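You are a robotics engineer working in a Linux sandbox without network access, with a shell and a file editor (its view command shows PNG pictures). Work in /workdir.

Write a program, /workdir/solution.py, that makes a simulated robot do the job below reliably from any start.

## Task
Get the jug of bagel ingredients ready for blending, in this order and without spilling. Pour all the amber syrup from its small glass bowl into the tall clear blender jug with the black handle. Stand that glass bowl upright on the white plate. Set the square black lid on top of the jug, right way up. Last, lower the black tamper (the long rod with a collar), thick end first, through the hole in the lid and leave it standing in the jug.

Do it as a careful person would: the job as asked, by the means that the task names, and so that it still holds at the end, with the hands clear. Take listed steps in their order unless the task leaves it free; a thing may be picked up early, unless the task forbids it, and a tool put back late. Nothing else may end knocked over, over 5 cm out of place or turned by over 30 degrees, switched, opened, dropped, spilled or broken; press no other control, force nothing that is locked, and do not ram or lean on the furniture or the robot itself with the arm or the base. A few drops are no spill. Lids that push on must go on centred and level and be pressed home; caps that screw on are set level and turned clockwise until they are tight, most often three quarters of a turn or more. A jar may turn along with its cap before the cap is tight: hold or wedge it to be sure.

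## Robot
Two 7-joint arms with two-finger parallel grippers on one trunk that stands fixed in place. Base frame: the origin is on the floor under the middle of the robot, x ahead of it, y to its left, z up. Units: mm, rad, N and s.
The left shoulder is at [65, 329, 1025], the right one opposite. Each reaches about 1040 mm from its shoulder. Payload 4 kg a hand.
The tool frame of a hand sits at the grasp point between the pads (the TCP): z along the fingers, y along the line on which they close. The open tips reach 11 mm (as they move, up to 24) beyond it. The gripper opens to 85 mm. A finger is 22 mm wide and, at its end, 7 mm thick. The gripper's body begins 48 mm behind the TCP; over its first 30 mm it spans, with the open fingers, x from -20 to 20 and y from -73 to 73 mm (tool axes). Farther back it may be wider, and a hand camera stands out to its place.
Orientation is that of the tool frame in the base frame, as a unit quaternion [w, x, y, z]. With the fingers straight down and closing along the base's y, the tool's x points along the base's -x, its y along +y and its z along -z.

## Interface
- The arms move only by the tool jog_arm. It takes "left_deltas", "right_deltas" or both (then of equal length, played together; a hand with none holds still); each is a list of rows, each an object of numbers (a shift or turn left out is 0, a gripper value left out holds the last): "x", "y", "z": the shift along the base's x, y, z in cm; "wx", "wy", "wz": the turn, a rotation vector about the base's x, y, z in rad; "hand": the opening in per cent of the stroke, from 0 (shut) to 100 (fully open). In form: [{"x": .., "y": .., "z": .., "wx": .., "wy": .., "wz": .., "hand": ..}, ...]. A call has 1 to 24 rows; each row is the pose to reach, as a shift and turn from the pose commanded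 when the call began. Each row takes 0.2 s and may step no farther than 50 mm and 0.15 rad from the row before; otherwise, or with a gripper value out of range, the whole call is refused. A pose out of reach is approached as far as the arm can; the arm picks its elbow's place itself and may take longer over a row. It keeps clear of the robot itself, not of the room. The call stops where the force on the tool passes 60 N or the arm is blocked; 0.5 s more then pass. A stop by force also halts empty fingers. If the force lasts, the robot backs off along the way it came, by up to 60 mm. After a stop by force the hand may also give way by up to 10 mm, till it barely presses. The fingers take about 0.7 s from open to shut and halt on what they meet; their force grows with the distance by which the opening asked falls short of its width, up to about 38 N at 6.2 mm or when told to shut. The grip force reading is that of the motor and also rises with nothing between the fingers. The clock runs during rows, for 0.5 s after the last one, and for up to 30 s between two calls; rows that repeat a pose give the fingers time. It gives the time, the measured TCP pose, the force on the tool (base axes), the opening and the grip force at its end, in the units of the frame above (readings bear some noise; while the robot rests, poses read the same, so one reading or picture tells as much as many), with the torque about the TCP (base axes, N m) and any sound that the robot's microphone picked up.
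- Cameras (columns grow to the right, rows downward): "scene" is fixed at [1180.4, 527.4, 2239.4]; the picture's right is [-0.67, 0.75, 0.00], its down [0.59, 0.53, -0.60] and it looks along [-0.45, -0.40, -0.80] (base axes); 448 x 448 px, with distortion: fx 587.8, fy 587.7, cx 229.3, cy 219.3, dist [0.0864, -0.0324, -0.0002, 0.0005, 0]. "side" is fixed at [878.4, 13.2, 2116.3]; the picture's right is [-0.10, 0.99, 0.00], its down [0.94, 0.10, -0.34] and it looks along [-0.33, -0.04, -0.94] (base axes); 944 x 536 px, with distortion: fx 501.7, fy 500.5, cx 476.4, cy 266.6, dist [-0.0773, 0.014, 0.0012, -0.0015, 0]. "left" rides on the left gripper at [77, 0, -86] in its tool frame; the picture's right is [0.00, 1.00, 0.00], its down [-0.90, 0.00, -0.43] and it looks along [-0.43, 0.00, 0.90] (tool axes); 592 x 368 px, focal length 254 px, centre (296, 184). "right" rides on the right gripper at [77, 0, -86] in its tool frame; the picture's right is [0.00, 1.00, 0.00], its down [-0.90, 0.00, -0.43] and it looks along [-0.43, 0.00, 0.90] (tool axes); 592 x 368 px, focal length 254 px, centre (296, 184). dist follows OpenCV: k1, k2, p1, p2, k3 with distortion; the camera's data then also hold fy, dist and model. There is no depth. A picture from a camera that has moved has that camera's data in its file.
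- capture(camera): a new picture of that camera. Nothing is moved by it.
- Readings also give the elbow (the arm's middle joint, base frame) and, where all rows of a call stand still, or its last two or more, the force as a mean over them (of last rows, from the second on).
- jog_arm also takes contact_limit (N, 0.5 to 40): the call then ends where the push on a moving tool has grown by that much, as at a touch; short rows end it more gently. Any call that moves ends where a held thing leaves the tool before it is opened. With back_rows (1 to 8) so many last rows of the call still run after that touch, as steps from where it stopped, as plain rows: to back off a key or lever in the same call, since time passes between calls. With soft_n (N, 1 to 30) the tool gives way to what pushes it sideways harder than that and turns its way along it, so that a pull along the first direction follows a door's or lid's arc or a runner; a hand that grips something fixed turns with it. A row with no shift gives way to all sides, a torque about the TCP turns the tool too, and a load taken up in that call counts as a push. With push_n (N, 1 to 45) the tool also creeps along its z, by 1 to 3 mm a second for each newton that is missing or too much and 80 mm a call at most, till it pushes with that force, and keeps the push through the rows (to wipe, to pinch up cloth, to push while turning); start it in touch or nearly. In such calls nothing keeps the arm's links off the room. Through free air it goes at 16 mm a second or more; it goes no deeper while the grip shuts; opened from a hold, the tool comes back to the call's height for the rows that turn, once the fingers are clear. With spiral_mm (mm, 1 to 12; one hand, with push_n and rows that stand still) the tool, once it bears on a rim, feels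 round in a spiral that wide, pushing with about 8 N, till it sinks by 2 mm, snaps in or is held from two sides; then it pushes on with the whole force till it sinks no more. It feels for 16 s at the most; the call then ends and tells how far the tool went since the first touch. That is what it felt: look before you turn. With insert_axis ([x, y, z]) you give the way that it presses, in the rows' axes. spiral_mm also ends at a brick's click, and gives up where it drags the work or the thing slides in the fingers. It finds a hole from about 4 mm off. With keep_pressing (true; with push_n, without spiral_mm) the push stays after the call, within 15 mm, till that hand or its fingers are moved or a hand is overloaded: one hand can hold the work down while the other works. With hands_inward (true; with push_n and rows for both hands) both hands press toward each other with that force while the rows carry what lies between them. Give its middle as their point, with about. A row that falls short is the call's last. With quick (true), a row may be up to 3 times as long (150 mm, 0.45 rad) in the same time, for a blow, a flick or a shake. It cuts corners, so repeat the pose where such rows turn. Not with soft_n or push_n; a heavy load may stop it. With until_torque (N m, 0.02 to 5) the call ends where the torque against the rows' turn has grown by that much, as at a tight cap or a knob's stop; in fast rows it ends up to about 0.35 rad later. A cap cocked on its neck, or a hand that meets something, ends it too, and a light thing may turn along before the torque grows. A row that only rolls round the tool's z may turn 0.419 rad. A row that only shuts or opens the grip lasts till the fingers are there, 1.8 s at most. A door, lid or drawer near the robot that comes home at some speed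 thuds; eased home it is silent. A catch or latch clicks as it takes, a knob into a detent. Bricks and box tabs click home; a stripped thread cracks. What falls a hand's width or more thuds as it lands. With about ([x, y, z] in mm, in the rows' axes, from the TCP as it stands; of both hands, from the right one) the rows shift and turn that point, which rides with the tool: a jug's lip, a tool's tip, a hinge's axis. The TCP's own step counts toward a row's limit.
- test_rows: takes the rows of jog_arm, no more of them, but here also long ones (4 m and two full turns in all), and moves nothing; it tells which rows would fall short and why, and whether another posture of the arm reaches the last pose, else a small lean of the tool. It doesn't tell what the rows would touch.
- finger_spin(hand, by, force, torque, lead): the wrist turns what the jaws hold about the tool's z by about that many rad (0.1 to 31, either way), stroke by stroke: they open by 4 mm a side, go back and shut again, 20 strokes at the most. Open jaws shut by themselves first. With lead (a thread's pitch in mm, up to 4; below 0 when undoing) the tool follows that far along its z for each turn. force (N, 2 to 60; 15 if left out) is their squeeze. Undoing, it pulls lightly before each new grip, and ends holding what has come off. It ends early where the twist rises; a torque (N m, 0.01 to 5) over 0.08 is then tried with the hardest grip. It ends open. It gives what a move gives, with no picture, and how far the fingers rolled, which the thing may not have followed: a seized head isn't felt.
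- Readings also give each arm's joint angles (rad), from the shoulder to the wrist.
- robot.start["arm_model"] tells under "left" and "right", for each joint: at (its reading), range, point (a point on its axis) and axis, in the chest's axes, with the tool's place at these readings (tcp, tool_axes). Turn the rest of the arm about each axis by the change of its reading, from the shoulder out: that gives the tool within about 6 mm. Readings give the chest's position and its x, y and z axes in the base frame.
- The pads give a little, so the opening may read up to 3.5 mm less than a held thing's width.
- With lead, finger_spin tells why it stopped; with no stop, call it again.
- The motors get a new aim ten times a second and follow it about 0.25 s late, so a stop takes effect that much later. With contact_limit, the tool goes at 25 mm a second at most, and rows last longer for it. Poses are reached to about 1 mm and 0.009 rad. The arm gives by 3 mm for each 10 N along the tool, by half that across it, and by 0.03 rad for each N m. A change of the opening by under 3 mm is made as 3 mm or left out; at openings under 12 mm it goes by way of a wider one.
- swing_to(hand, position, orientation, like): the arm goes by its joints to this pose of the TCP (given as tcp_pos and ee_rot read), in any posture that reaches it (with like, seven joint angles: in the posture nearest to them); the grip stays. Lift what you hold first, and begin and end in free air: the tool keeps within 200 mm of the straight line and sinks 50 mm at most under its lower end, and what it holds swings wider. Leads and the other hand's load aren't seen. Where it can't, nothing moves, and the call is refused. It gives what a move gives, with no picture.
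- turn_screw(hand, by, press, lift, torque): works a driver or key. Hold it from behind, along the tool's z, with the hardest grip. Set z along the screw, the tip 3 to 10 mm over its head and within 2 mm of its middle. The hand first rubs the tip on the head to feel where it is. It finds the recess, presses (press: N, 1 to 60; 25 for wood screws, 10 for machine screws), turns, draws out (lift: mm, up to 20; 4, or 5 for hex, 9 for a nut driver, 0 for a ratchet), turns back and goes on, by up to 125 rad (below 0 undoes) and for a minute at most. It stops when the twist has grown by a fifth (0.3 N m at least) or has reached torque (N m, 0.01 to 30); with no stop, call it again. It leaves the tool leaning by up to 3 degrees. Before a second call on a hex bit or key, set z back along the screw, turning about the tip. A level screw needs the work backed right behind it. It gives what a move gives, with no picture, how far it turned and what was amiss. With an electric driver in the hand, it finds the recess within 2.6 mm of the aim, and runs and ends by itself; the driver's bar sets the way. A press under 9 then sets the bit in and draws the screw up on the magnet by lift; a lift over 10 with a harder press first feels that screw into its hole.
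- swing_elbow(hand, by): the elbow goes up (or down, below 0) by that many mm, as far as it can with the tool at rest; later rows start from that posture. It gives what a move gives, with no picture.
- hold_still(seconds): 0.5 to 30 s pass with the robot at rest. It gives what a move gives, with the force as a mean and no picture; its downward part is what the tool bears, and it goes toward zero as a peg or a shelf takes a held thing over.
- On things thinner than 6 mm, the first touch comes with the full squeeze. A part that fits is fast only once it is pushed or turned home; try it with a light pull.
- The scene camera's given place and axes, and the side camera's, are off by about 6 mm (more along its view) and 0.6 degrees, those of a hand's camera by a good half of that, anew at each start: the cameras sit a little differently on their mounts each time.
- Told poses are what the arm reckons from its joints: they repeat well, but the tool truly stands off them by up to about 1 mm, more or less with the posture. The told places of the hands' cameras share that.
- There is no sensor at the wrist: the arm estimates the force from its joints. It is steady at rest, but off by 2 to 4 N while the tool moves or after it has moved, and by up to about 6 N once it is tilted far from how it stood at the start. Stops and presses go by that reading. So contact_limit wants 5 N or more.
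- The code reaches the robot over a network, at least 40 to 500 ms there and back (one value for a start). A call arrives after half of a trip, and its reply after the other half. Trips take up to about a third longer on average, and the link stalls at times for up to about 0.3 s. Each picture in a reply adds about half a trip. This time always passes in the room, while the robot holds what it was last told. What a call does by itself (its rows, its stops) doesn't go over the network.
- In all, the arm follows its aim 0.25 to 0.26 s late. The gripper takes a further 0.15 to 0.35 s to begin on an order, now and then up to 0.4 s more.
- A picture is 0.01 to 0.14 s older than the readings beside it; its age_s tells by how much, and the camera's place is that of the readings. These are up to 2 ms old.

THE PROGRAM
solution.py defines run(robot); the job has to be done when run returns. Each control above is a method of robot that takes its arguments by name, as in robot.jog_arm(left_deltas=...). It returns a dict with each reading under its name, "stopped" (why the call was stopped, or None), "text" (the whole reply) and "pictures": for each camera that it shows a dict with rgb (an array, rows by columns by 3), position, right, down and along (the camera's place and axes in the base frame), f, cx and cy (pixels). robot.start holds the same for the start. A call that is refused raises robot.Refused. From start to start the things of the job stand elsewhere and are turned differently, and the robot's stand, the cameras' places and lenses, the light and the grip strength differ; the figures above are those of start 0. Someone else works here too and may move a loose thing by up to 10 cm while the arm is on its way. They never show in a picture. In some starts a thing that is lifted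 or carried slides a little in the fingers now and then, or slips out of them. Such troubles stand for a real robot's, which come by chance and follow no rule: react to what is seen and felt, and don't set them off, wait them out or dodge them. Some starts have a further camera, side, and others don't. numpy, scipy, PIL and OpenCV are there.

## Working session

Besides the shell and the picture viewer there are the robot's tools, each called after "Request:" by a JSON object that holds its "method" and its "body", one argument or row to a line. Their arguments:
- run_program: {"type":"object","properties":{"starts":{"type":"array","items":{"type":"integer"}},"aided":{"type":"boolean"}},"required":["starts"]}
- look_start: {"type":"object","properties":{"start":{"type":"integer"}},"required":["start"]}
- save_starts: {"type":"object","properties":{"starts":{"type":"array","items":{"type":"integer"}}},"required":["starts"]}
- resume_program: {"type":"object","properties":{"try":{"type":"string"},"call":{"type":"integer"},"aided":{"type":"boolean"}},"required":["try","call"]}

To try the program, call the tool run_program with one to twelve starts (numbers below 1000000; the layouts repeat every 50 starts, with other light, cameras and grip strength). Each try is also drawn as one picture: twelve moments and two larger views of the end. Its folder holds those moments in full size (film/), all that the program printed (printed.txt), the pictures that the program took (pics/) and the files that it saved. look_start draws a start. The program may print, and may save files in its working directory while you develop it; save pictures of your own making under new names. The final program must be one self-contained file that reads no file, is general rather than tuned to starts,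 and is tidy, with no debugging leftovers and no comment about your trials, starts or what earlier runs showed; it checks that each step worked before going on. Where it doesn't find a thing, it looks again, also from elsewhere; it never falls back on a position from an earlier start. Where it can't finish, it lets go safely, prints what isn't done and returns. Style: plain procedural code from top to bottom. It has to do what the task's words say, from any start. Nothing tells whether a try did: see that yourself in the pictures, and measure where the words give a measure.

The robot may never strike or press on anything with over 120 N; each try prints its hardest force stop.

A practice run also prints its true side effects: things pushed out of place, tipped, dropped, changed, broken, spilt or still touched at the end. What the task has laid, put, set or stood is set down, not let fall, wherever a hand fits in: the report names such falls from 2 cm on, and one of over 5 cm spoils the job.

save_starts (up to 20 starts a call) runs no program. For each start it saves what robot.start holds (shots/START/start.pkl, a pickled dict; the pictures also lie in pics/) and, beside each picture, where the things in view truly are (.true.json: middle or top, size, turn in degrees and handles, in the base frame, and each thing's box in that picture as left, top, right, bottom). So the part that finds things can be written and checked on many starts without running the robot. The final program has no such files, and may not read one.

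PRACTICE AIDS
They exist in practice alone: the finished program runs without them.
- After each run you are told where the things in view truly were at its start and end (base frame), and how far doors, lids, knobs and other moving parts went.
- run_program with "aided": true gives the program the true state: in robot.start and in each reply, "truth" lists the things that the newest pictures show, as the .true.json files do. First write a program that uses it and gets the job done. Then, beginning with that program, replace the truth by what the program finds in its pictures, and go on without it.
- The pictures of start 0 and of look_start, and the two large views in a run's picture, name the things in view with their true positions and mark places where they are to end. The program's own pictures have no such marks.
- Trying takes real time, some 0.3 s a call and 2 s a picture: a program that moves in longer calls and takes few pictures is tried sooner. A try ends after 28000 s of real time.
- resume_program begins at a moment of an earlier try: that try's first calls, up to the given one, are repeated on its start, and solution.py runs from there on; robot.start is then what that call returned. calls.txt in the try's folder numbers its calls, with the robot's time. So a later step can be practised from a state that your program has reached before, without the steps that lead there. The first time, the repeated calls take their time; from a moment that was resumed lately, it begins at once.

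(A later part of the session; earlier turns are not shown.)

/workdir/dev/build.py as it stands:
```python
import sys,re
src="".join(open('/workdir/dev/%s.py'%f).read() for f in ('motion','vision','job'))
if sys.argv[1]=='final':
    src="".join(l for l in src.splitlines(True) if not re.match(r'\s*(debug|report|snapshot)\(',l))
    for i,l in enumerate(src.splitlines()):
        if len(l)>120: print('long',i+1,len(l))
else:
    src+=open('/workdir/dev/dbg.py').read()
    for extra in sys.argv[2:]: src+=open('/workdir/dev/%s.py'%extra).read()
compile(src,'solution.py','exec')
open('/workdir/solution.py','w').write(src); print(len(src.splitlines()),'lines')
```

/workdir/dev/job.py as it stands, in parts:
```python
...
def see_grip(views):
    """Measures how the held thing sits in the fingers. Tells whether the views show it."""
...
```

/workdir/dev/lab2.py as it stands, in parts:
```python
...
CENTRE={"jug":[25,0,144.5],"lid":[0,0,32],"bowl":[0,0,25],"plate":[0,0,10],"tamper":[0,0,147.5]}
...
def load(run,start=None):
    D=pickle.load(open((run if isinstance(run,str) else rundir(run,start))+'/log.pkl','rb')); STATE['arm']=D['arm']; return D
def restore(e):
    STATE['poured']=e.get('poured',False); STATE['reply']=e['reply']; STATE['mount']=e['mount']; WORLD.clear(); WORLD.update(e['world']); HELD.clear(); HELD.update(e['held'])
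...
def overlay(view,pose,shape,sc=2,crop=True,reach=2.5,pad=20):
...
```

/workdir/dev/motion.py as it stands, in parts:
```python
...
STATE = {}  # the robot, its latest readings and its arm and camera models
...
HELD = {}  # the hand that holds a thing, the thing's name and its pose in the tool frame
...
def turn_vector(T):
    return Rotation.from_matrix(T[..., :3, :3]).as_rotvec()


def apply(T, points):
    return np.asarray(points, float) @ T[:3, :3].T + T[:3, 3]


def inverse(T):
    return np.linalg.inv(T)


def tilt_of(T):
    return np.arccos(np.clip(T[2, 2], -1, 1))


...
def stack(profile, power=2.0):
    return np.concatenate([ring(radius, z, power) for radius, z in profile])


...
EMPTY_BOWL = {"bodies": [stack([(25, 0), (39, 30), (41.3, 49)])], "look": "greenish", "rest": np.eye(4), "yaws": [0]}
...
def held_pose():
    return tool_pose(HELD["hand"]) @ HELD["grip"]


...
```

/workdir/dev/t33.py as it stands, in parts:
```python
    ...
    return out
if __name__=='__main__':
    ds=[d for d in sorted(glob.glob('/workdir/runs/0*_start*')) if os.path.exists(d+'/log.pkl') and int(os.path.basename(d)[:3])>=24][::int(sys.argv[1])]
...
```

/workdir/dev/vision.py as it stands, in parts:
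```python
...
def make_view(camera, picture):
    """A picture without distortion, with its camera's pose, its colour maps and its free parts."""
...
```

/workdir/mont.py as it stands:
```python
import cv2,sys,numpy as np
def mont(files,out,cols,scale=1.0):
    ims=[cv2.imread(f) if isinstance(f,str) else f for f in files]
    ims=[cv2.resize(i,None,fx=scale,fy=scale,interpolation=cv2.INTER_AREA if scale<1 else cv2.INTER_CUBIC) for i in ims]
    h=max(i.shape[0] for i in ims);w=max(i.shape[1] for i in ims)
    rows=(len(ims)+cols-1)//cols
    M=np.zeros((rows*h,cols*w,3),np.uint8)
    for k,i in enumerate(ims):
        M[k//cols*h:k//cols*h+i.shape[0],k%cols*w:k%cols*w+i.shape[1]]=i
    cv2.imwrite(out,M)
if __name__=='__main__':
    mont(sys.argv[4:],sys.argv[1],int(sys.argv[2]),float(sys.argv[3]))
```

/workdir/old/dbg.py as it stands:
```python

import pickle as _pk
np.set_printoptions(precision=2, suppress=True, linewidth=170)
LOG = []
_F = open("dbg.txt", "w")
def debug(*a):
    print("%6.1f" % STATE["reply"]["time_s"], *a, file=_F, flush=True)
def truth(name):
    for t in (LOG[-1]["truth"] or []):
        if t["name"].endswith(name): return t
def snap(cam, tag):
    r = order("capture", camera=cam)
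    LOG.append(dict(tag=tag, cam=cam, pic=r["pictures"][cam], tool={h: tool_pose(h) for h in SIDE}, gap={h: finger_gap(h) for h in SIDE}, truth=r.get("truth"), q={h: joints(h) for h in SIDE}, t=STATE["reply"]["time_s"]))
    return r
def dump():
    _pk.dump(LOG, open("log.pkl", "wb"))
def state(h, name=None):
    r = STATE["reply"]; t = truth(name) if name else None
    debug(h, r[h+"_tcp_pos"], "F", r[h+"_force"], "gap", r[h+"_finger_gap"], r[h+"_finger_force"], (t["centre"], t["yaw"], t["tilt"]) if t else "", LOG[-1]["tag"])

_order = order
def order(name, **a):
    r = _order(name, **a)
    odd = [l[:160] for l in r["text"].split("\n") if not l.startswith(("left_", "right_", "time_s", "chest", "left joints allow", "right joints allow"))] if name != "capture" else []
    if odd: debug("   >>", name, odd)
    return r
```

View /workdir/v/b47.png

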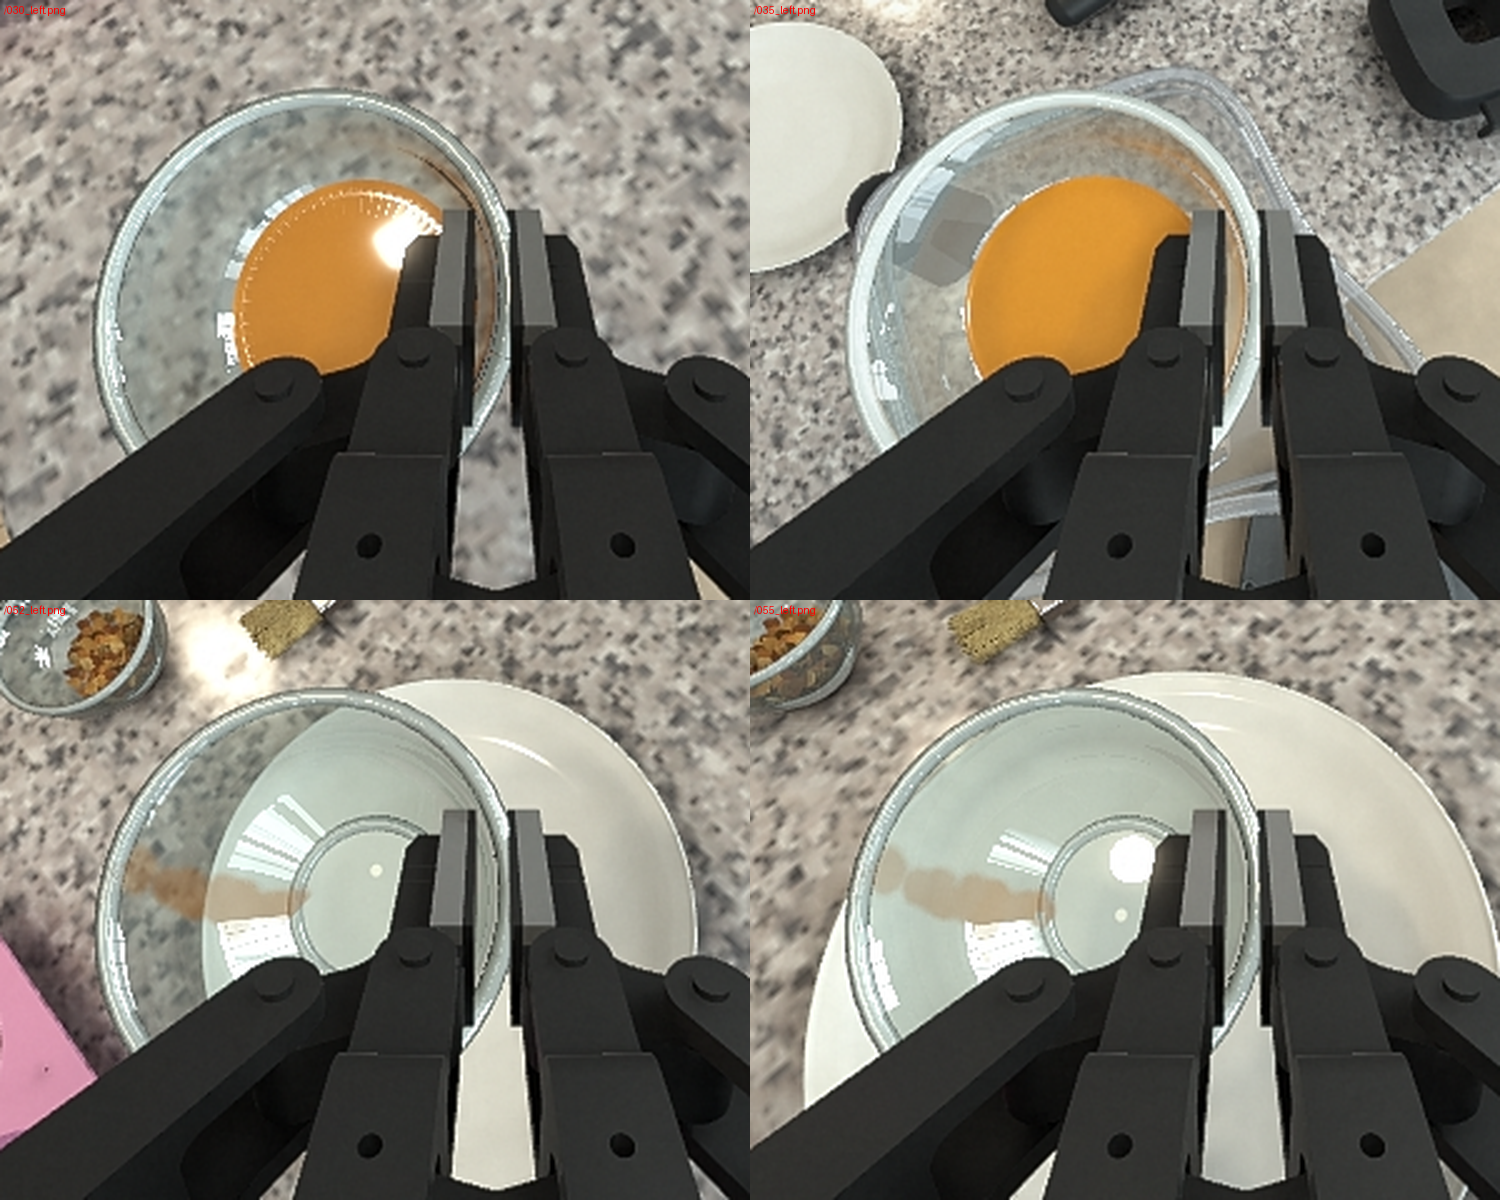

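```bash
cd /workdir && cat dev/dbg.py && cat dev/d.sh && grep -n "debug\|report(\|snapshot(" dev/job.py dev/vision.py dev/motion.py && ls runs | tail -50 | tr '\n' ' ' && cat dev/rep.py
```

```text
import pickle as _pk, time as _tm, traceback as _tb
np.set_printoptions(precision=2, suppress=True, linewidth=200)
LOG, REPORTS, _TRUTH, _N = [], [], {}, [0]
_F = open("dbg.txt", "w")
_CENTRE = {"jug": [25, 0, 144.5], "lid": [0, 0, 32], "bowl": [0, 0, 25], "plate": [0, 0, 10], "tamper": [0, 0, 147.5]}
def debug(*a):
    a = [x[:18] if isinstance(x, str) and x.startswith("stopped in") else round(float(x), 2) if isinstance(x, float) else x for x in a]
    print("%6.1f #%d" % (STATE["reply"]["time_s"], _N[0]), *a, file=_F, flush=True)
def _state():
    return dict(reply={k: v for k, v in STATE["reply"].items() if k not in ("pictures", "text")}, mount=dict(STATE["mount"]), poured=STATE.get("poured"), world=dict(WORLD), held=dict(HELD))
def report(kind, name, pose, share, views):
    t = _TRUTH.get(name)
    c = apply(pose, _CENTRE[name])
    extra = ""
    if t and STATE["reply"]["time_s"] - t[0] < 8:
        t = t[1]
        extra = "e%s t%.0f/%s" % ((c - t["centre"]).round(1), np.degrees(tilt_of(pose)), t["tilt"])
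        if name in ("jug", "lid"):
            extra += " y%.1f" % ((np.degrees(bearing(pose[:3, 0])) + 135 * (name == "jug") - t["yaw"] + 90) % 180 - 90)
    debug(name, c.round(0), "%.2f" % share, [v.get("index") for v in views], extra)
    REPORTS.append(dict(kind=kind, name=name, pose=pose, share=share, views=[v.get("index") for v in views], n=_N[0], **_state()))
def snapshot(hand):
    look(hand)
_order, _make_view, _run = order, make_view, run
def order(name, **a):
    _N[0] += 1
    r = _order(name, **a)
    for t in r.get("truth") or []:
        k = t["name"].split()[-1]
        if "size" in t and t["name"] in ("glass syrup bowl", "blender jug", "side plate", "blender lid", "blender tamper"):
            old = _TRUTH.get(k)
            if old and k != HELD.get("name") and np.linalg.norm(np.array(old[1]["centre"]) - t["centre"]) > 4:
                debug("   TRUE MOVE", k, old[1]["centre"], t["centre"], t["yaw"], t["tilt"])
            _TRUTH[k] = (STATE["reply"]["time_s"], t)
    odd = [l[:200] for l in r["text"].split("\n") if not l.startswith(("left_", "right_", "time_s", "chest", "left joints allow", "right joints allow"))] if name != "capture" else []
    odd = [l[:22] + l[l.find(":"):][:45] if l.startswith("stopped in") else l for l in odd]
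    if odd: debug("   >>", name, odd)
    return r
def make_view(camera, picture):
    v = _make_view(camera, picture)
    v["index"] = len(LOG)
    LOG.append(dict(cam=camera, pic=picture, n=_N[0], truth={k: t[1] for k, t in _TRUTH.items()}, **_state()))
    return v
def run(robot):
    t = _tm.process_time()
    try:
        _run(robot)
    except Exception:
        print(_tb.format_exc())
    debug("end, cpu %.0f" % (_tm.process_time() - t))
    _pk.dump(dict(log=LOG, reports=REPORTS, arm=STATE["arm"]), open("log.pkl", "wb"))
# d.sh run start [from-pattern] [n lines]
f=$(ls -d /workdir/runs/$(printf %03d $1)_start$2)/dbg.txt
sed -n "/${3:-pouring}/,\$p" $f | grep -v candidate | sed 's/  */ /g; s/\[ /[/g; s/ \]/]/g' | cut -c1-150 | head -${4:-200}
dev/job.py:58:    report("fit", name, pose, share, views)
dev/job.py:80:            debug("  candidate", name, score)
dev/job.py:122:            debug("swung", hand, joints(hand))
dev/job.py:124:    debug("overlook", hand, joints(hand))
dev/job.py:168:    debug("found", name, footing(name, pose), share)
dev/job.py:222:        debug("mount", hand, mount[:3], np.degrees(mount[3:]), matches)
dev/job.py:280:            debug("gripped", name, finger_gap(hand), STATE["reply"][hand + "_finger_force"])
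dev/job.py:301:        debug("off", (inverse(place) @ held_pose())[:3, 3], np.degrees(turn_vector(inverse(place) @ held_pose())))
dev/job.py:316:        debug("lowered", above, STATE["reply"][hand + "_force"])
dev/job.py:362:    debug("syrup left", sample(view["amber"], pixels)[sample(view["free"], pixels) > 0].sum() / len(pixels))
dev/job.py:413:        snapshot(hand)
dev/job.py:462:    debug("lid seat", offset[:3, 3], np.degrees(turn_vector(offset)))
dev/job.py:534:    debug("tamper seat", offset, np.degrees(tilt_of(WORLD["tamper"])))
dev/job.py:643:                debug("==", steps[0][1])
dev/job.py:649:            debug("SLIP or setback", trouble)
dev/motion.py:410:            debug("short", hand, stopped, (inverse(cut[-1]) @ tool_pose(hand))[:3, 3])
dev/motion.py:432:        debug("travel", hand, best, cost[best].round(1), (cost < UNUSABLE).sum(), len(cost), goals[best][0][:3, 3])
033_start156 033_start157 033_start177 034_start0 034_start13 034_start6 034_start8 035_start158 035_start159 035_start160 035_start161 035_start162 035_start163 035_start164 035_start165 035_start166 035_start167 035_start168 035_start169 036_start159 037_start159 038_start159 039_start159 040_start159 041_start159 042_start159 043_start170 043_start171 043_start172 043_start173 043_start174 043_start175 043_start176 043_start178 043_start179 043_start180 043_start181 043_start182 044_start174 044_start3 045_start40 045_start41 045_start42 045_start43 045_start44 045_start45 045_start46 045_start47 045_start48 045_start49 # rep.py cols crop run/start/name:view,name:view ... 
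exec(open('/workdir/dev/lab2.py').read())
crop=int(sys.argv[2]); ims=[]
for a in sys.argv[3:]:
  run,start,ks=a.split('/'); D=load(int(run),start)
  for k in ks.split(','):
    n,i=k.split(':'); i=int(i)
    if n=='raw':
        im=D['log'][i]['pic']['rgb'][...,::-1]; f=crop/max(im.shape); ims.append(cv2.resize(im,None,fx=f,fy=f,interpolation=cv2.INTER_AREA)); continue
    r=[r for r in D['reports'] if r['name']==n and i in r['views']][-1]
    ims.append(showrep(D,r,crop)[r['views'].index(i)])
mont(ims,'/workdir/v/a.png',int(sys.argv[1]))
```

```bash
cd /workdir && cat > /tmp/tilt.py <<'E'
import glob, json, numpy as np, re, os
# tilt of the hand camera in the close pictures around the plate, for every whole run
out=[]
for d in sorted(glob.glob('runs/0[1-9]*_start*')):
    js=sorted(glob.glob(d+'/pics/*_left.json'))
    P=[(int(os.path.basename(f)[:3]),json.load(open(f))) for f in js]
    P=[(k,np.array(j['position']),np.degrees(np.arccos(-j['along'][2]))) for k,j in P if 'position' in j]
    over=[k for k,p,t in P if p[2]>1370 and abs(p[1])<200 and k>20]
    if not over: continue
    seq=[(k,round(t)) for k,p,t in P if k>over[0] and p[2]<1215 and k<over[0]+45]
    if seq: out.append((d,seq))
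bad=[(d,s) for d,s in out if max(abs(t-17.5) for k,t in s)>3.5]
print(len(out),len(bad))
for d,s in bad: print(d,s)
E
python /tmp/tilt.py
```

```text
184 58
runs/012_start2 [(59, 19), (60, 19), (63, 18), (70, 28)]
runs/012_start8 [(50, 19), (52, 13), (54, 13), (62, 6)]
runs/017_start6 [(50, 19), (52, 11), (54, 10), (65, 11)]
runs/018_start12 [(50, 19), (52, 11), (54, 11), (63, 12)]
runs/018_start14 [(49, 18), (51, 8), (53, 9), (62, 9)]
runs/018_start16 [(49, 24), (51, 15), (53, 15), (62, 15)]
runs/018_start18 [(50, 18), (52, 10), (54, 9), (63, 9)]
runs/018_start20 [(52, 12), (54, 9), (56, 7), (65, 9)]
runs/019_start25 [(50, 13), (52, 11), (54, 11), (63, 11)]
runs/019_start27 [(51, 15), (53, 8), (55, 8), (64, 8)]
runs/019_start28 [(48, 18), (50, 13), (52, 13), (61, 15)]
runs/020_start33 [(50, 15), (52, 11), (54, 10), (65, 13), (68, 13)]
runs/020_start34 [(52, 16), (54, 11), (56, 10), (65, 11)]
runs/020_start35 [(71, 17), (74, 9), (76, 9), (87, 9)]
runs/020_start36 [(50, 20), (52, 23), (54, 22)]
runs/020_start37 [(46, 12), (67, 10), (70, 8), (72, 9)]
runs/020_start39 [(50, 19), (52, 11), (54, 10), (65, 11)]
runs/021_start60 [(52, 11), (55, 9), (57, 9), (68, 9)]
runs/021_start83 [(51, 15), (53, 9), (55, 9)]
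runs/021_start86 [(54, 13), (55, 13), (57, 14)]
runs/021_start87 [(59, 12), (62, 10), (64, 9), (72, 10)]
runs/024_start51 [(55, 9), (57, 8), (59, 8), (70, 9)]
runs/024_start54 [(53, 10), (55, 9), (57, 9), (66, 9)]
runs/024_start66 [(56, 9), (57, 9), (60, 9), (68, 10)]
runs/025_start69 [(38, 12)]
runs/025_start70 [(54, 15), (56, 9), (58, 9), (69, 9)]
runs/025_start78 [(53, 16), (55, 9), (57, 10), (68, 11)]
runs/025_start79 [(55, 16), (57, 11), (59, 12), (68, 13)]
runs/025_start80 [(60, 10), (62, 9), (64, 9), (72, 10)]
runs/026_start82 [(56, 17), (58, 13), (60, 11), (69, 13)]
runs/026_start85 [(60, 16), (63, 11), (65, 11), (73, 11)]
runs/027_start103 [(54, 14), (57, 9), (59, 9), (70, 9)]
runs/027_start108 [(52, 18), (54, 9), (56, 9), (67, 10)]
runs/027_start109 [(57, 14), (59, 9), (61, 9), (70, 10)]
runs/028_start113 [(51, 20), (53, 13), (55, 12), (64, 12)]
runs/028_start118 [(55, 13), (57, 14), (59, 15), (67, 14)]
runs/028_start120 [(52, 18), (54, 18), (56, 26), (67, 28)]
runs/028_start122 [(50, 18), (53, 13), (55, 11), (64, 13)]
runs/028_start123 [(55, 18), (57, 10), (59, 9), (68, 9)]
runs/029_start117 [(61, 13), (64, 8), (66, 8), (74, 8)]
runs/030_start117 [(61, 16), (64, 12), (66, 11), (77, 19)]
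runs/030_start69 [(54, 13), (57, 11), (59, 11), (67, 12)]
runs/030_start82 [(56, 17), (58, 8), (60, 8), (69, 9)]
runs/030_start85 [(60, 12), (63, 8), (65, 8), (75, 8)]
runs/031_start131 [(55, 14), (57, 9), (59, 8), (70, 8)]
runs/031_start135 [(51, 17), (53, 10), (55, 11), (64, 11)]
runs/033_start139 [(54, 10), (57, 11), (59, 11), (67, 11)]
runs/033_start156 [(51, 15), (54, 9), (56, 8), (64, 8)]
runs/035_start158 [(51, 18), (53, 13), (55, 12), (64, 13)]
runs/035_start161 [(61, 19), (63, 11), (65, 12), (73, 13)]
runs/035_start163 [(57, 18), (60, 14), (62, 12), (70, 13)]
runs/035_start164 [(51, 15), (54, 10), (56, 10), (65, 9)]
runs/035_start166 [(52, 18), (54, 13), (56, 13), (65, 14)]
runs/035_start167 [(62, 11), (64, 9), (66, 7), (75, 9)]
runs/035_start168 [(56, 14), (57, 14), (59, 8), (61, 8), (62, 8), (63, 8), (72, 7)]
runs/043_start180 [(60, 13), (63, 8), (65, 8), (76, 8)]
runs/045_start42 [(57, 18), (59, 8), (61, 7), (72, 9)]
runs/045_start47 [(52, 18), (53, 18), (55, 31), (66, 31)]
```

```bash
cd /workdir && cat dev/lab2.py; bash dev/d.sh 28 120 "syrup left" 26; echo; bash dev/d.sh 30 117 "syrup left" 26; echo;  bash dev/d.sh 43 180 pouring 60 | grep -E "bowl|syrup|lowered"
```

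```text
import sys,pickle,glob,os,json,time
sys.path.insert(0,'/workdir')
from mont import mont
VERB=False
def debug(*a):
    if VERB: print(*a)
def report(*a): pass
def snapshot(*a): pass
for f in ('motion','vision','job'): exec(open('/workdir/dev/%s.py'%f).read())
np.set_printoptions(precision=2,suppress=True,linewidth=170)
CENTRE={"jug":[25,0,144.5],"lid":[0,0,32],"bowl":[0,0,25],"plate":[0,0,10],"tamper":[0,0,147.5]}
def rundir(run,start=None): return sorted(glob.glob('/workdir/runs/%03d_start%s'%(run,'*' if start is None else start)))[0]
def load(run,start=None):
    D=pickle.load(open((run if isinstance(run,str) else rundir(run,start))+'/log.pkl','rb')); STATE['arm']=D['arm']; return D
def restore(e):
    STATE['poured']=e.get('poured',False); STATE['reply']=e['reply']; STATE['mount']=e['mount']; WORLD.clear(); WORLD.update(e['world']); HELD.clear(); HELD.update(e['held'])
def getview(D,i):
    e=D['log'][i]; STATE['arm']=D['arm']; restore(e)
    STATE['mount']=D['log'][-1]['mount']
    v=make_view(e['cam'],e['pic']); v['truth']=e['truth']; v['index']=i; return v
def overlay(view,pose,shape,sc=2,crop=True,reach=2.5,pad=20):
    im=view['rgb'][...,::-1].copy(); im[view['free']==0]=im[view['free']==0]*0.7+np.array([60,0,0])
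    im=cv2.resize(im,None,fx=sc,fy=sc,interpolation=cv2.INTER_CUBIC)
    P,N,off,noise=measure(view,pose,shape,reach); px=project(view,apply(pose,P))
    for p,o,s in zip(px,off,noise):
        cv2.circle(im,tuple(np.rint((p+.5)*sc-.5).astype(int)),1,(0,255,0) if abs(o)<2.5*s else (0,0,255),-1)
    if not len(px): return cv2.resize(im,None,fx=crop/im.shape[1],fy=crop/im.shape[1],interpolation=cv2.INTER_AREA)
    if crop and len(px):
        lo=np.maximum((px.min(0)-pad)*sc,0).astype(int); hi=((px.max(0)+pad)*sc).astype(int); im=im[lo[1]:hi[1],lo[0]:hi[0]]
        f=crop/max(im.shape[:2]) if crop is not True else 1
        im=cv2.resize(im,None,fx=f,fy=f,interpolation=cv2.INTER_AREA)
    return im
def showrep(D,r,crop=400,sc=3):
    out=[]
    V=[getview(D,i) for i in r['views']]; restore(r)
    for v in V:
        im=overlay(hide_others(v,r['name'],r['pose']),r['pose'],shape_of(r['name'],r['pose']),sc,crop)
        cv2.putText(im,'%d %s %.2f'%(v['index'],r['name'],r['share']),(3,14),0,.5,(0,0,255),1); out.append(im)
    return out
def terr(name,pose,t):
    e=apply(pose,CENTRE[name])-t['centre']; y=(np.degrees(bearing(pose[:3,0]))+135*(name=='jug')-t['yaw']+90)%180-90 if name in('jug','lid') else 0
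    return e,np.degrees(tilt_of(pose)),t['tilt'],y

 149.9 #46 syrup left 0.0
 149.9 #46 == standing the bowl on the plate
 149.9 #46 travel left 1 3.4 19 32 [797.05 147.24 1071.66]
 152.7 #48 bowl [830. 169. 1041.] 0.95 [19] e[0. 0.2 0.4] t0/1
 152.7 #48 plate [830. 169. 920.] 1.00 [19] e[-0.1 -1.4 0.] t0/0
 155.1 #50 bowl [828. 170. 983.] 0.83 [20] e[-2.4 2.5 6.7] t9/1
 155.1 #50 plate [831. 169. 920.] 1.00 [20] e[1.1 -0.9 0.] t0/0
 161.9 #53 >> jog_arm ['stopped in row 9 (left: the force on the tool changed by as much as']
 163.2 #54 short left stopped in row 9 ( [10.47 -1.81 -11.06]
 163.2 #54 lowered 7.16 [1.0, -1.4, -0.8]
 165.0 #55 >> jog_arm ['stopped in row 5 (left: the force on the tool changed by as much as']
 166.4 #56 short left stopped in row 5 ( [10.47 -1.21 -10.76]
 166.4 #56 lowered 7.0 [1.5, -1.0, 0.1]
 168.7 #57 TRUE MOVE bowl [835.0, 165.0, 944.0] [836.0, 160.0, 941.0] -146.0 0
 171.0 #59 bowl [837. 160. 942.] 0.92 [21] e[1.2 -0.3 1.] t0/0
 171.0 #59 == setting the lid on the jug
 171.0 #59 travel left 6 1.5 8 8 [535.94 182.89 1268.12]
 174.4 #60 travel right 1 18.1 5 12 [592.56 -415.86 1057.99]
 178.7 #62 lid [622. -345. 942.] 0.99 [22] e[0. -0.5 -0.] t0/0 y0.4
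 181.0 #64 lid [622. -346. 942.] 0.99 [23] e[0.1 -0.6 -0.] t0/0 y0.4
 187.8 #67 gripped lid 27.2 26.5
 189.9 #69 lid [624. -344. 1002.] 1.00 [24] e[-0.3 -0.4 0.8] t1/0 y-0.7
 189.9 #70 jug [591. -47. 1054.] 0.94 [25] e[-0.6 -0.3 -0.5] t0/0 y0.4
 189.9 #70 travel right 3 10.8 1 4 [565.72 -25.73 1283.66]
 198.4 #74 lid [578. -68. 1258.] 0.95 [26, 27] e[-0.3 -0.4 -0.] t0/1 y-0.9
 198.4 #74 jug [591. -48. 1055.] 0.94 [26, 27] e[-1.3 -1.1 -0.5] t0/0 y-0.7

 44.3 #18 == pouring the syrup
 63.2 #21 bowl [549. 103. 935.] 1.00 [8] 
 65.0 #23 bowl [549. 103. 935.] 1.00 [9] 
 70.8 #26 gripped bowl 7.6 22.1
 72.8 #28 bowl [546. 103. 995.] 1.00 [10] 
 81.5 #32 bowl [546. -113. 1251.] 0.97 [12] 
 85.1 #35 bowl [545. -111. 1251.] 0.97 [14] 
 139.1 #46 bowl [786. 110. 1041.] 0.93 [18] 
 139.1 #46 syrup left 0.0
 139.1 #46 == standing the bowl on the plate
 141.8 #48 bowl [778. 118. 1042.] 0.95 [19] 
 143.8 #50 bowl [778. 118. 977.] 0.97 [20] 
 150.5 #54 lowered 2.95 [-0.9, 0.6, -1.0]
 153.3 #56 lowered 2.89 [-0.7, 1.0, -0.6]
 157.3 #59 bowl [783. 116. 942.] 1.00 [21] 
 192.2 #80 lowered 1.02 [3.3, 0.1, 1.2]sed: can't read /workdir/runs/028_start120/dbg.txt: No such file or directory
```

```bash
cd /workdir && python dev/build.py dev
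```

```text
1483 lines
```

Request:
{"method": "run_program", "body": {
  "starts": [47,120],
  "aided": true
}}

```text
start 47: the program ran to its end; ended at 231 s after 111 calls; force stops 0; side effects: none; picture: runs/046_start47/film.png
truly, at the start (base frame, mm): glass syrup bowl middle [593.0, 433.0, 935.0], turned -140.0 degrees; blender jug middle [567.0, 2.0, 1055.0], turned 169.0 degrees; side plate middle [830.0, 170.0, 920.0], turned -90.0 degrees; blender lid middle [598.0, -326.0, 942.0], turned 166.0 degrees; blender tamper middle [805.0, -207.0, 944.0], turned -142.0 degrees
truly, at the end (base frame, mm): glass syrup bowl middle [830.0, 170.0, 941.0], turned -171.0 degrees; blender jug middle [567.0, 2.0, 1055.0], turned 170.0 degrees; side plate middle [830.0, 170.0, 920.0], turned -90.0 degrees; blender lid middle [543.0, -10.0, 1212.0], turned -101.0 degrees; blender tamper middle [545.0, -12.0, 1202.0], turned -33.0 degrees
truly, parts that move: baking unit top drawer slides from 0 (shut) to 380 (open) mm: 0 at the start, 0 to 0 on the way, 0 at the end; kitchen scale tare button slides from 0 (shut) to 2 (open) mm: -0 at the start, -0 to -0 on the way, -0 at the end
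Done.

start 120: the program ran to its end; ended at 235 s after 112 calls; force stops 0; side effects: none; picture: runs/046_start120/film.png
truly, at the start (base frame, mm): glass syrup bowl middle [704.0, 389.0, 935.0], turned -150.0 degrees; blender jug middle [576.0, -58.0, 1055.0], turned -53.0 degrees; side plate middle [830.0, 170.0, 920.0], turned -90.0 degrees; blender lid middle [609.0, -371.0, 942.0], turned -136.0 degrees; blender tamper middle [805.0, -207.0, 944.0], turned -142.0 degrees
truly, at the end (base frame, mm): glass syrup bowl middle [832.0, 165.0, 941.0], turned 172.0 degrees; blender jug middle [576.0, -58.0, 1055.0], turned -53.0 degrees; side plate middle [830.0, 170.0, 920.0], turned -90.0 degrees; blender lid middle [600.0, -59.0, 1212.0], turned -144.0 degrees; blender tamper middle [602.0, -63.0, 1201.0], turned -34.0 degrees
truly, parts that move: baking unit top drawer slides from 0 (shut) to 380 (open) mm: 0 at the start, 0 to 0 on the way, 0 at the end; kitchen scale tare button slides from 0 (shut) to 2 (open) mm: -0 at the start, -0 to -0 on the way, -0 at the end
Done.
```

```bash
cd /workdir && cp old/final_v3.py solution.py; for s in 47 120; do bash dev/d.sh 46 $s pouring 60 | grep -E "bowl|syrup|lowered"; echo; done; python - <<'E'
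import glob,os,collections
c=collections.Counter()
for d in sorted(glob.glob('runs/*')):
    if os.path.exists(d+'/log.pkl') and os.path.exists(d+'/dbg.txt'):
        t=open(d+'/dbg.txt').read()
        c[(d[5:8], ' e[' in t)]+=1
print(sorted(c.items()))
E
```

```text
 20.8 #14 == pouring the syrup
 38.3 #17 bowl [592. 432. 935.] 0.94 [8] e[-0.8 -1.4 -0.] t0/0
 40.0 #19 bowl [592. 432. 935.] 0.89 [9] e[-0.7 -1.1 -0.] t0/0
 45.9 #22 gripped bowl 7.2 35.4
 47.9 #24 bowl [591. 429. 994.] 0.97 [10] e[-1. -1.1 -0.9] t1/0
 57.0 #28 bowl [539. -19. 1252.] 1.00 [12] e[-1.5 -1. 0.3] t8/7
 111.4 #40 bowl [830. 168. 1043.] 0.74 [16] e[-0.2 -3.4 0.9] t17/0
 111.4 #40 syrup left 0.0
 111.4 #40 == standing the bowl on the plate
 114.2 #42 bowl [831. 168. 1041.] 0.95 [17] e[-0.5 -1.9 -0.1] t15/17
 116.6 #44 bowl [829. 166. 984.] 0.65 [18] e[-0.3 -2.5 6.] t1/2
 123.0 #48 lowered 5.93 [-0.7, -0.6, 1.3]
 125.9 #50 lowered 5.83 [-0.4, -0.1, 0.6]
 129.8 #53 bowl [830. 168. 942.] 1.00 [19] e[0.4 -2.1 1.] t0/0
 163.8 #74 lowered 4.5 [-1.1, 1.3, 0.1]
 166.7 #76 lowered 3.88 [-0.5, 2.2, -0.1]

 21.6 #14 == pouring the syrup
 40.3 #17 bowl [704. 388. 935.] 0.91 [8] e[-0.4 -0.8 -0.] t0/0
 42.4 #19 bowl [704. 389. 935.] 0.79 [9] e[-0. -0.3 0.] t0/0
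 48.6 #22 gripped bowl 7.6 35.1
 50.6 #24 bowl [703. 386. 995.] 1.00 [10] e[-0.1 0. 0.3] t2/1
 60.6 #28 bowl [595. -69. 1253.] 1.00 [12] e[-1. -0.4 -0.1] t8/8
 116.8 #40 bowl [829. 169. 1044.] 0.53 [16] e[-2.1 -0.2 2.] t2/0
 116.8 #40 syrup left 0.0
 116.8 #40 == standing the bowl on the plate
 118.6 #42 bowl [828. 168. 1044.] 0.57 [17] e[-3.2 -0.9 3.8] t7/2
 120.8 #44 bowl [829. 166. 977.] 0.45 [18] e[-3. -3.4 4.4] t4/5
 127.7 #48 lowered 4.31 [0.1, -2.9, -1.1]
 130.6 #50 lowered 4.19 [1.2, -1.6, -2.0]
 132.5 #51 TRUE MOVE bowl [832.0, 169.0, 943.0] [832.0, 165.0, 941.0] 172.0 0
 134.7 #53 bowl [833. 164. 942.] 1.00 [19] e[0.9 -0.8 1.] t0/0
 168.7 #74 lowered 1.66 [-3.9, 1.6, 2.5]

[(('009', False), 8), (('010', False), 8), (('011', False), 1), (('012', False), 8), (('017', True), 5), (('018', True), 12), (('019', True), 12), (('020', True), 9), (('021', True), 10), (('022', True), 4), (('023', True), 1), (('024', False), 12), (('025', False), 12), (('026', False), 10), (('027', False), 12), (('029', True), 2), (('030', True), 4), (('032', False), 2), (('033', False), 12), (('034', True), 4), (('035', False), 12), (('043', False), 12), (('044', True), 2), (('046', True), 2)]
```

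```bash
cd /workdir && python dev/rep.py 4 420 46/47/bowl:12,bowl:16,bowl:17,bowl:18 46/120/bowl:12,bowl:16,bowl:17,bowl:18 30/117/bowl:19,bowl:20
```

```text
(no output)
```

View /workdir/v/a.png

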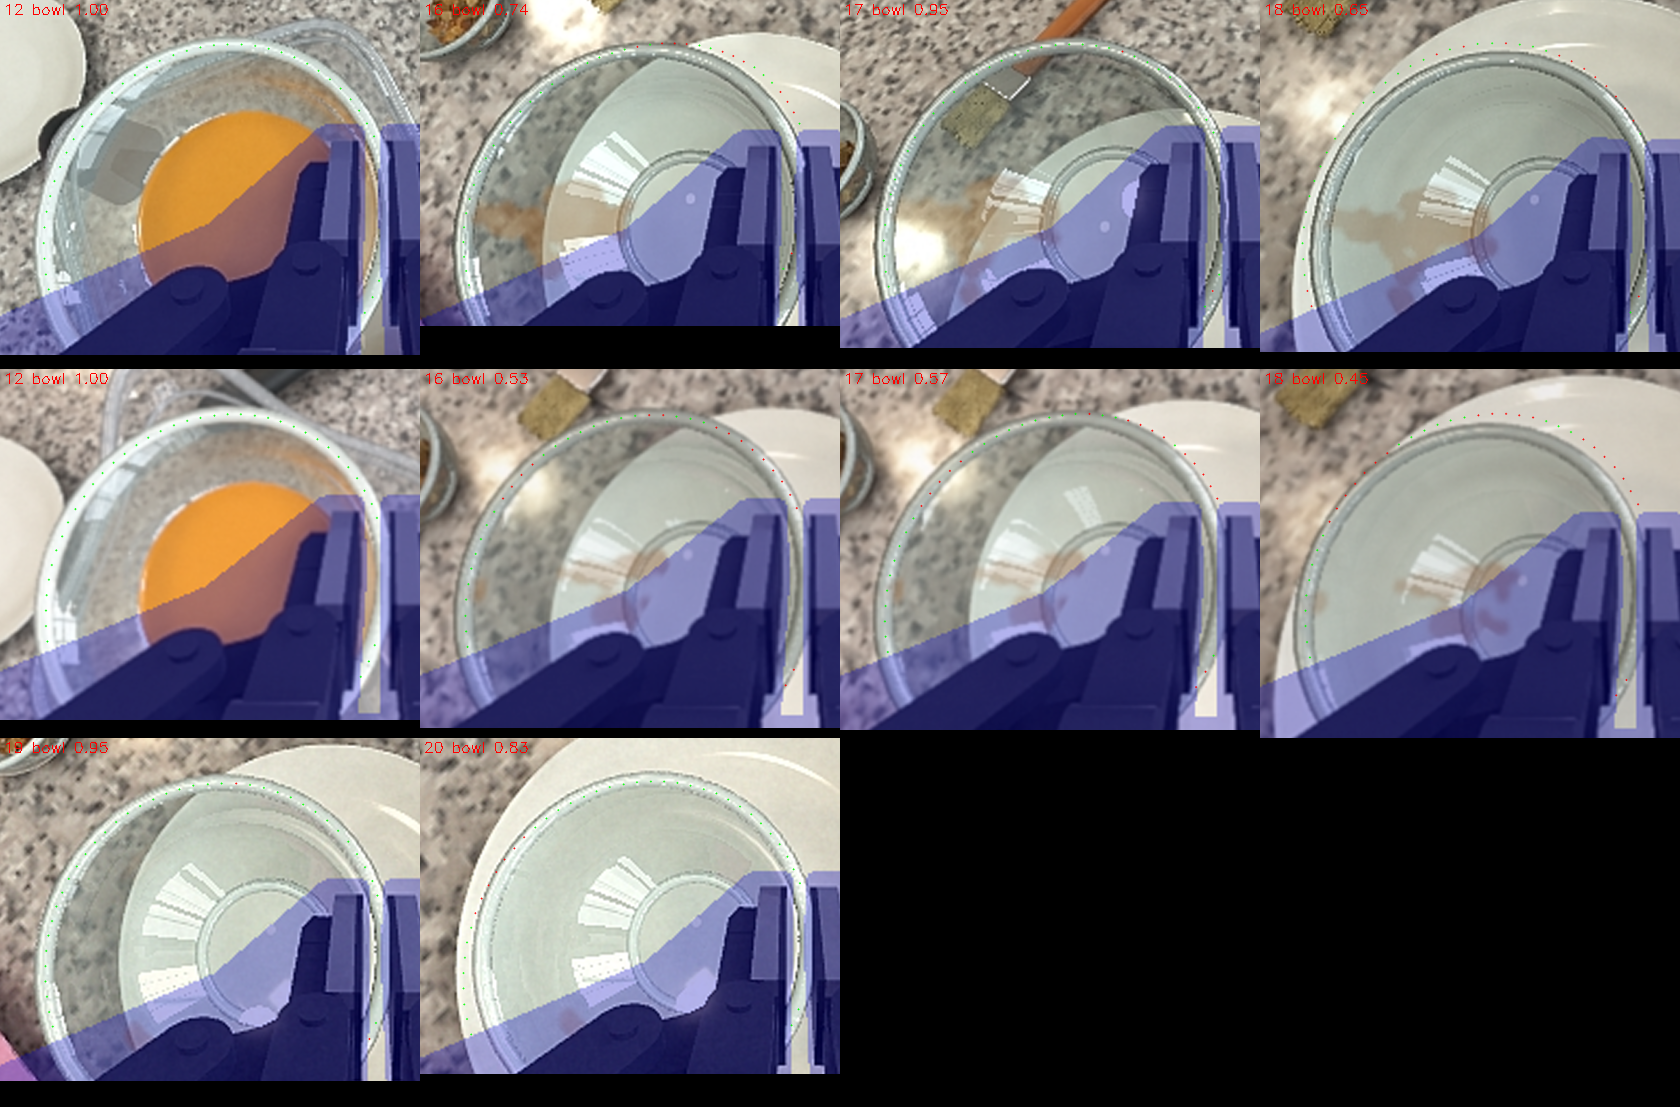

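```bash
cd /workdir && nproc && cat > dev/t40.py <<'E'
# dataset of held, emptied bowl views
exec(open('/workdir/dev/lab2.py').read())
out=[]
for d in sorted(glob.glob('/workdir/runs/*')):
    if not os.path.exists(d+'/log.pkl') or int(os.path.basename(d)[:3])<17: continue
    D=load(d)
    if 'reports' not in D: continue
    R=[r for r in D['reports'] if r['name']=='bowl' and r.get('poured') and r['held'].get('name')=='bowl']
    if not R: continue
    out.append(dict(run=os.path.basename(d),arm=D['arm'],grip=R[0]['held']['grip'],mount=D['log'][-1]['mount'],
        log=[D['log'][r['views'][0]] for r in R],R=R))
print(len(out),sum(len(o['log']) for o in out),sum(bool(o['log'][0]['truth']) for o in out))
pickle.dump(out,open('/tmp/bowls.pkl','wb'))
E
python dev/t40.py
```

```text
2
145 443 62
```

```bash
cd /workdir && cat > dev/t41.py <<'E'
exec(open('/workdir/dev/lab2.py').read())
S=pickle.load(open('/tmp/bowls.pkl','rb'))
ims=[]
for o in S:
    if o['run'] not in ('046_start47','046_start120','030_start117','043_start180'): continue
    STATE['arm']=o['arm']
    for e in (o['log'][0],o['log'][-1]):
        restore(e); STATE['mount']=o['mount']; v=make_view(e['cam'],e['pic'])
        t=np.clip(128+v['tinge']*900,0,255).astype(np.uint8)[130:368,110:350]
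        ims.append(cv2.resize(cv2.cvtColor(t,cv2.COLOR_GRAY2BGR),None,fx=1.6,fy=1.6))
mont(ims,'/workdir/v/a.png',4)
E
python dev/t41.py
```

```text
(no output)
```

View /workdir/v/a.png

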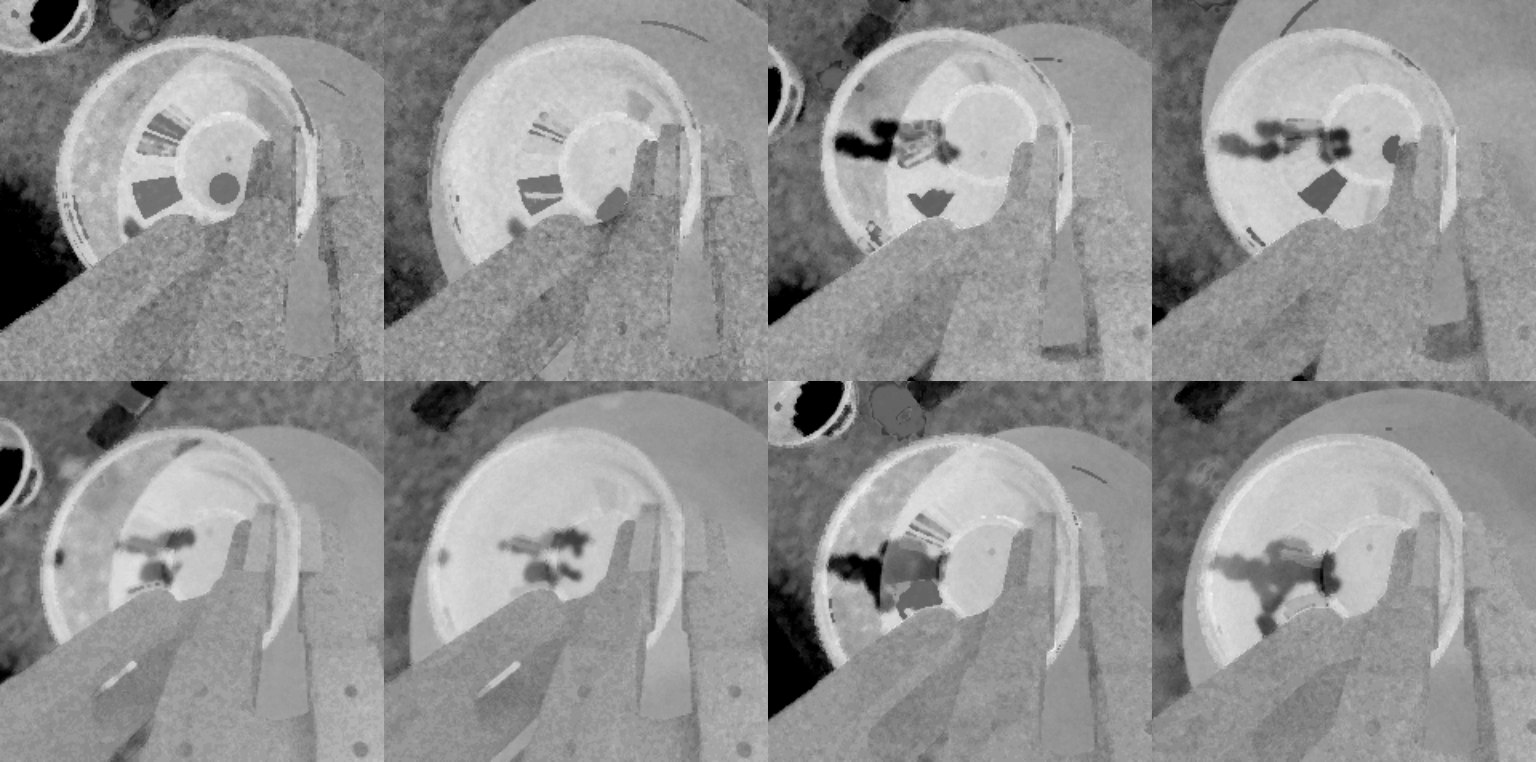

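```bash
cd /workdir && cat > dev/t42.py <<'E'
exec(open('/workdir/dev/lab2.py').read())
S=pickle.load(open('/tmp/bowls.pkl','rb'))
_shape_of=shape_of
def evaluate(label,shape,only_truth=True,show=False):
    global shape_of, report
    shape_of=_shape_of if shape is None else (lambda name,pose=None: shape)
    last={}
    def report(kind,name,pose,share,views): last.update(pose=pose,share=share)
    rows=[]
    for o in S:
        if only_truth and not o['log'][0]['truth']: continue
        STATE['arm']=o['arm']; grip=o['grip']; prev=None
        for k,e in enumerate(o['log']):
            restore(e); STATE['mount']=o['mount']
            if 'view' not in e: e['view']=make_view(e['cam'],e['pic'])
            HELD['grip']=grip; see_grip([e['view']]); step=np.degrees(turn_vector(HELD['grip']@inverse(grip)))[1]; grip=HELD['grip']
            t=e['truth'].get('bowl'); P=held_pose()
            err=apply(P,CENTRE['bowl'])-t['centre'] if t else np.zeros(3)
            rows.append((o['run'],k,last['share'],*err,np.degrees(tilt_of(P))-t['tilt'] if t else 0,step))
    A=np.array([r[1:] for r in rows],float)
    print(label,len(A),'share mean %.2f min %.2f'%(A[:,1].mean(),A[:,1].min()),'err mean',A[:,2:6].mean(0),'sd',A[:,2:6].std(0),'max',np.abs(A[:,2:6]).max(0),'later steps sd %.1f max %.1f'%(A[A[:,0]>0,6].std(),np.abs(A[A[:,0]>0,6]).max()))
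    if show:
        for r in rows:
            if r[2]<0.8 or abs(r[6])>3 or (r[1]>0 and abs(r[7])>3) or r[7]*1>14 or r[7]<-14: print('  ',r[0],r[1],np.array(r[2:]))
if __name__=='__main__':
    evaluate('old',None)
    for r,z in ((41.3,49),(42,49),(42.5,48.5),(42,48),(43,48.5)):
        evaluate('tint %s %s'%(r,z),dict(EMPTY_BOWL,bodies=[stack([(25,0),(39,30),(r,z)])]))
E
python dev/t42.py
```

```text
old 194 share mean 0.92 min 0.45 err mean [-0.76 -0.37  0.43  0.26] sd [1.08 0.88 1.55 1.62] max [ 6.03  3.35  6.65 16.79] later steps sd 2.2 max 14.9
tint 41.3 49 194 share mean 0.92 min 0.59 err mean [-1.54 -0.79  3.84  1.15] sd [1.17 1.17 2.39 2.43] max [ 6.22  4.66 10.16 15.26] later steps sd 3.6 max 15.1
tint 42 49 194 share mean 0.92 min 0.59 err mean [-1.01 -0.31  2.09  1.14] sd [1.15 1.17 2.35 2.3 ] max [ 5.61  4.45  8.21 15.15] later steps sd 3.5 max 14.8
tint 42.5 48.5 194 share mean 0.92 min 0.62 err mean [-0.61  0.05  1.28  1.1 ] sd [1.1  1.14 2.29 2.27] max [ 5.11  4.29  8.36 15.1 ] later steps sd 3.5 max 14.6
tint 42 48 194 share mean 0.92 min 0.59 err mean [-1.   -0.32  3.06  1.12] sd [1.12 1.14 2.34 2.29] max [ 5.44  4.21  9.15 15.33] later steps sd 3.5 max 15.0
tint 43 48.5 194 share mean 0.92 min 0.61 err mean [-0.23  0.43  0.04  1.09] sd [1.12 1.07 2.26 2.17] max [ 4.66  3.81  9.77 15.08] later steps sd 3.5 max 14.5
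```

```bash
cd /workdir && cat > dev/t43.py <<'E'
__name__='x'
exec(open('/workdir/dev/t42.py').read())
sh=dict(EMPTY_BOWL,bodies=[stack([(25,0),(39,30),(43,48.5)])])
shape_of=lambda name,pose=None: sh
ims=[]
for o in S:
    if not o['log'][0]['truth']: continue
    STATE['arm']=o['arm']; grip=o['grip']
    for k,e in enumerate(o['log']):
        restore(e); STATE['mount']=o['mount']; v=make_view(e['cam'],e['pic'])
        HELD['grip']=grip; see_grip([v]); grip=HELD['grip']; P=held_pose(); t=e['truth']['bowl']
        dt=np.degrees(tilt_of(P))-t['tilt']
        if abs(dt)>4 and len(ims)<12:
            w=dict(v,rgb=cv2.cvtColor(np.clip(128+v['tinge']*900,0,255).astype(np.uint8),cv2.COLOR_GRAY2BGR))
            im=overlay(w,P,sh,3,380); cv2.putText(im,'%s %d %.0f'%(o['run'],k,dt),(3,14),0,.5,(0,0,255),1); ims.append(im)
mont(ims,'/workdir/v/a.png',4)
E
python dev/t43.py
```

```text
(no output)
```

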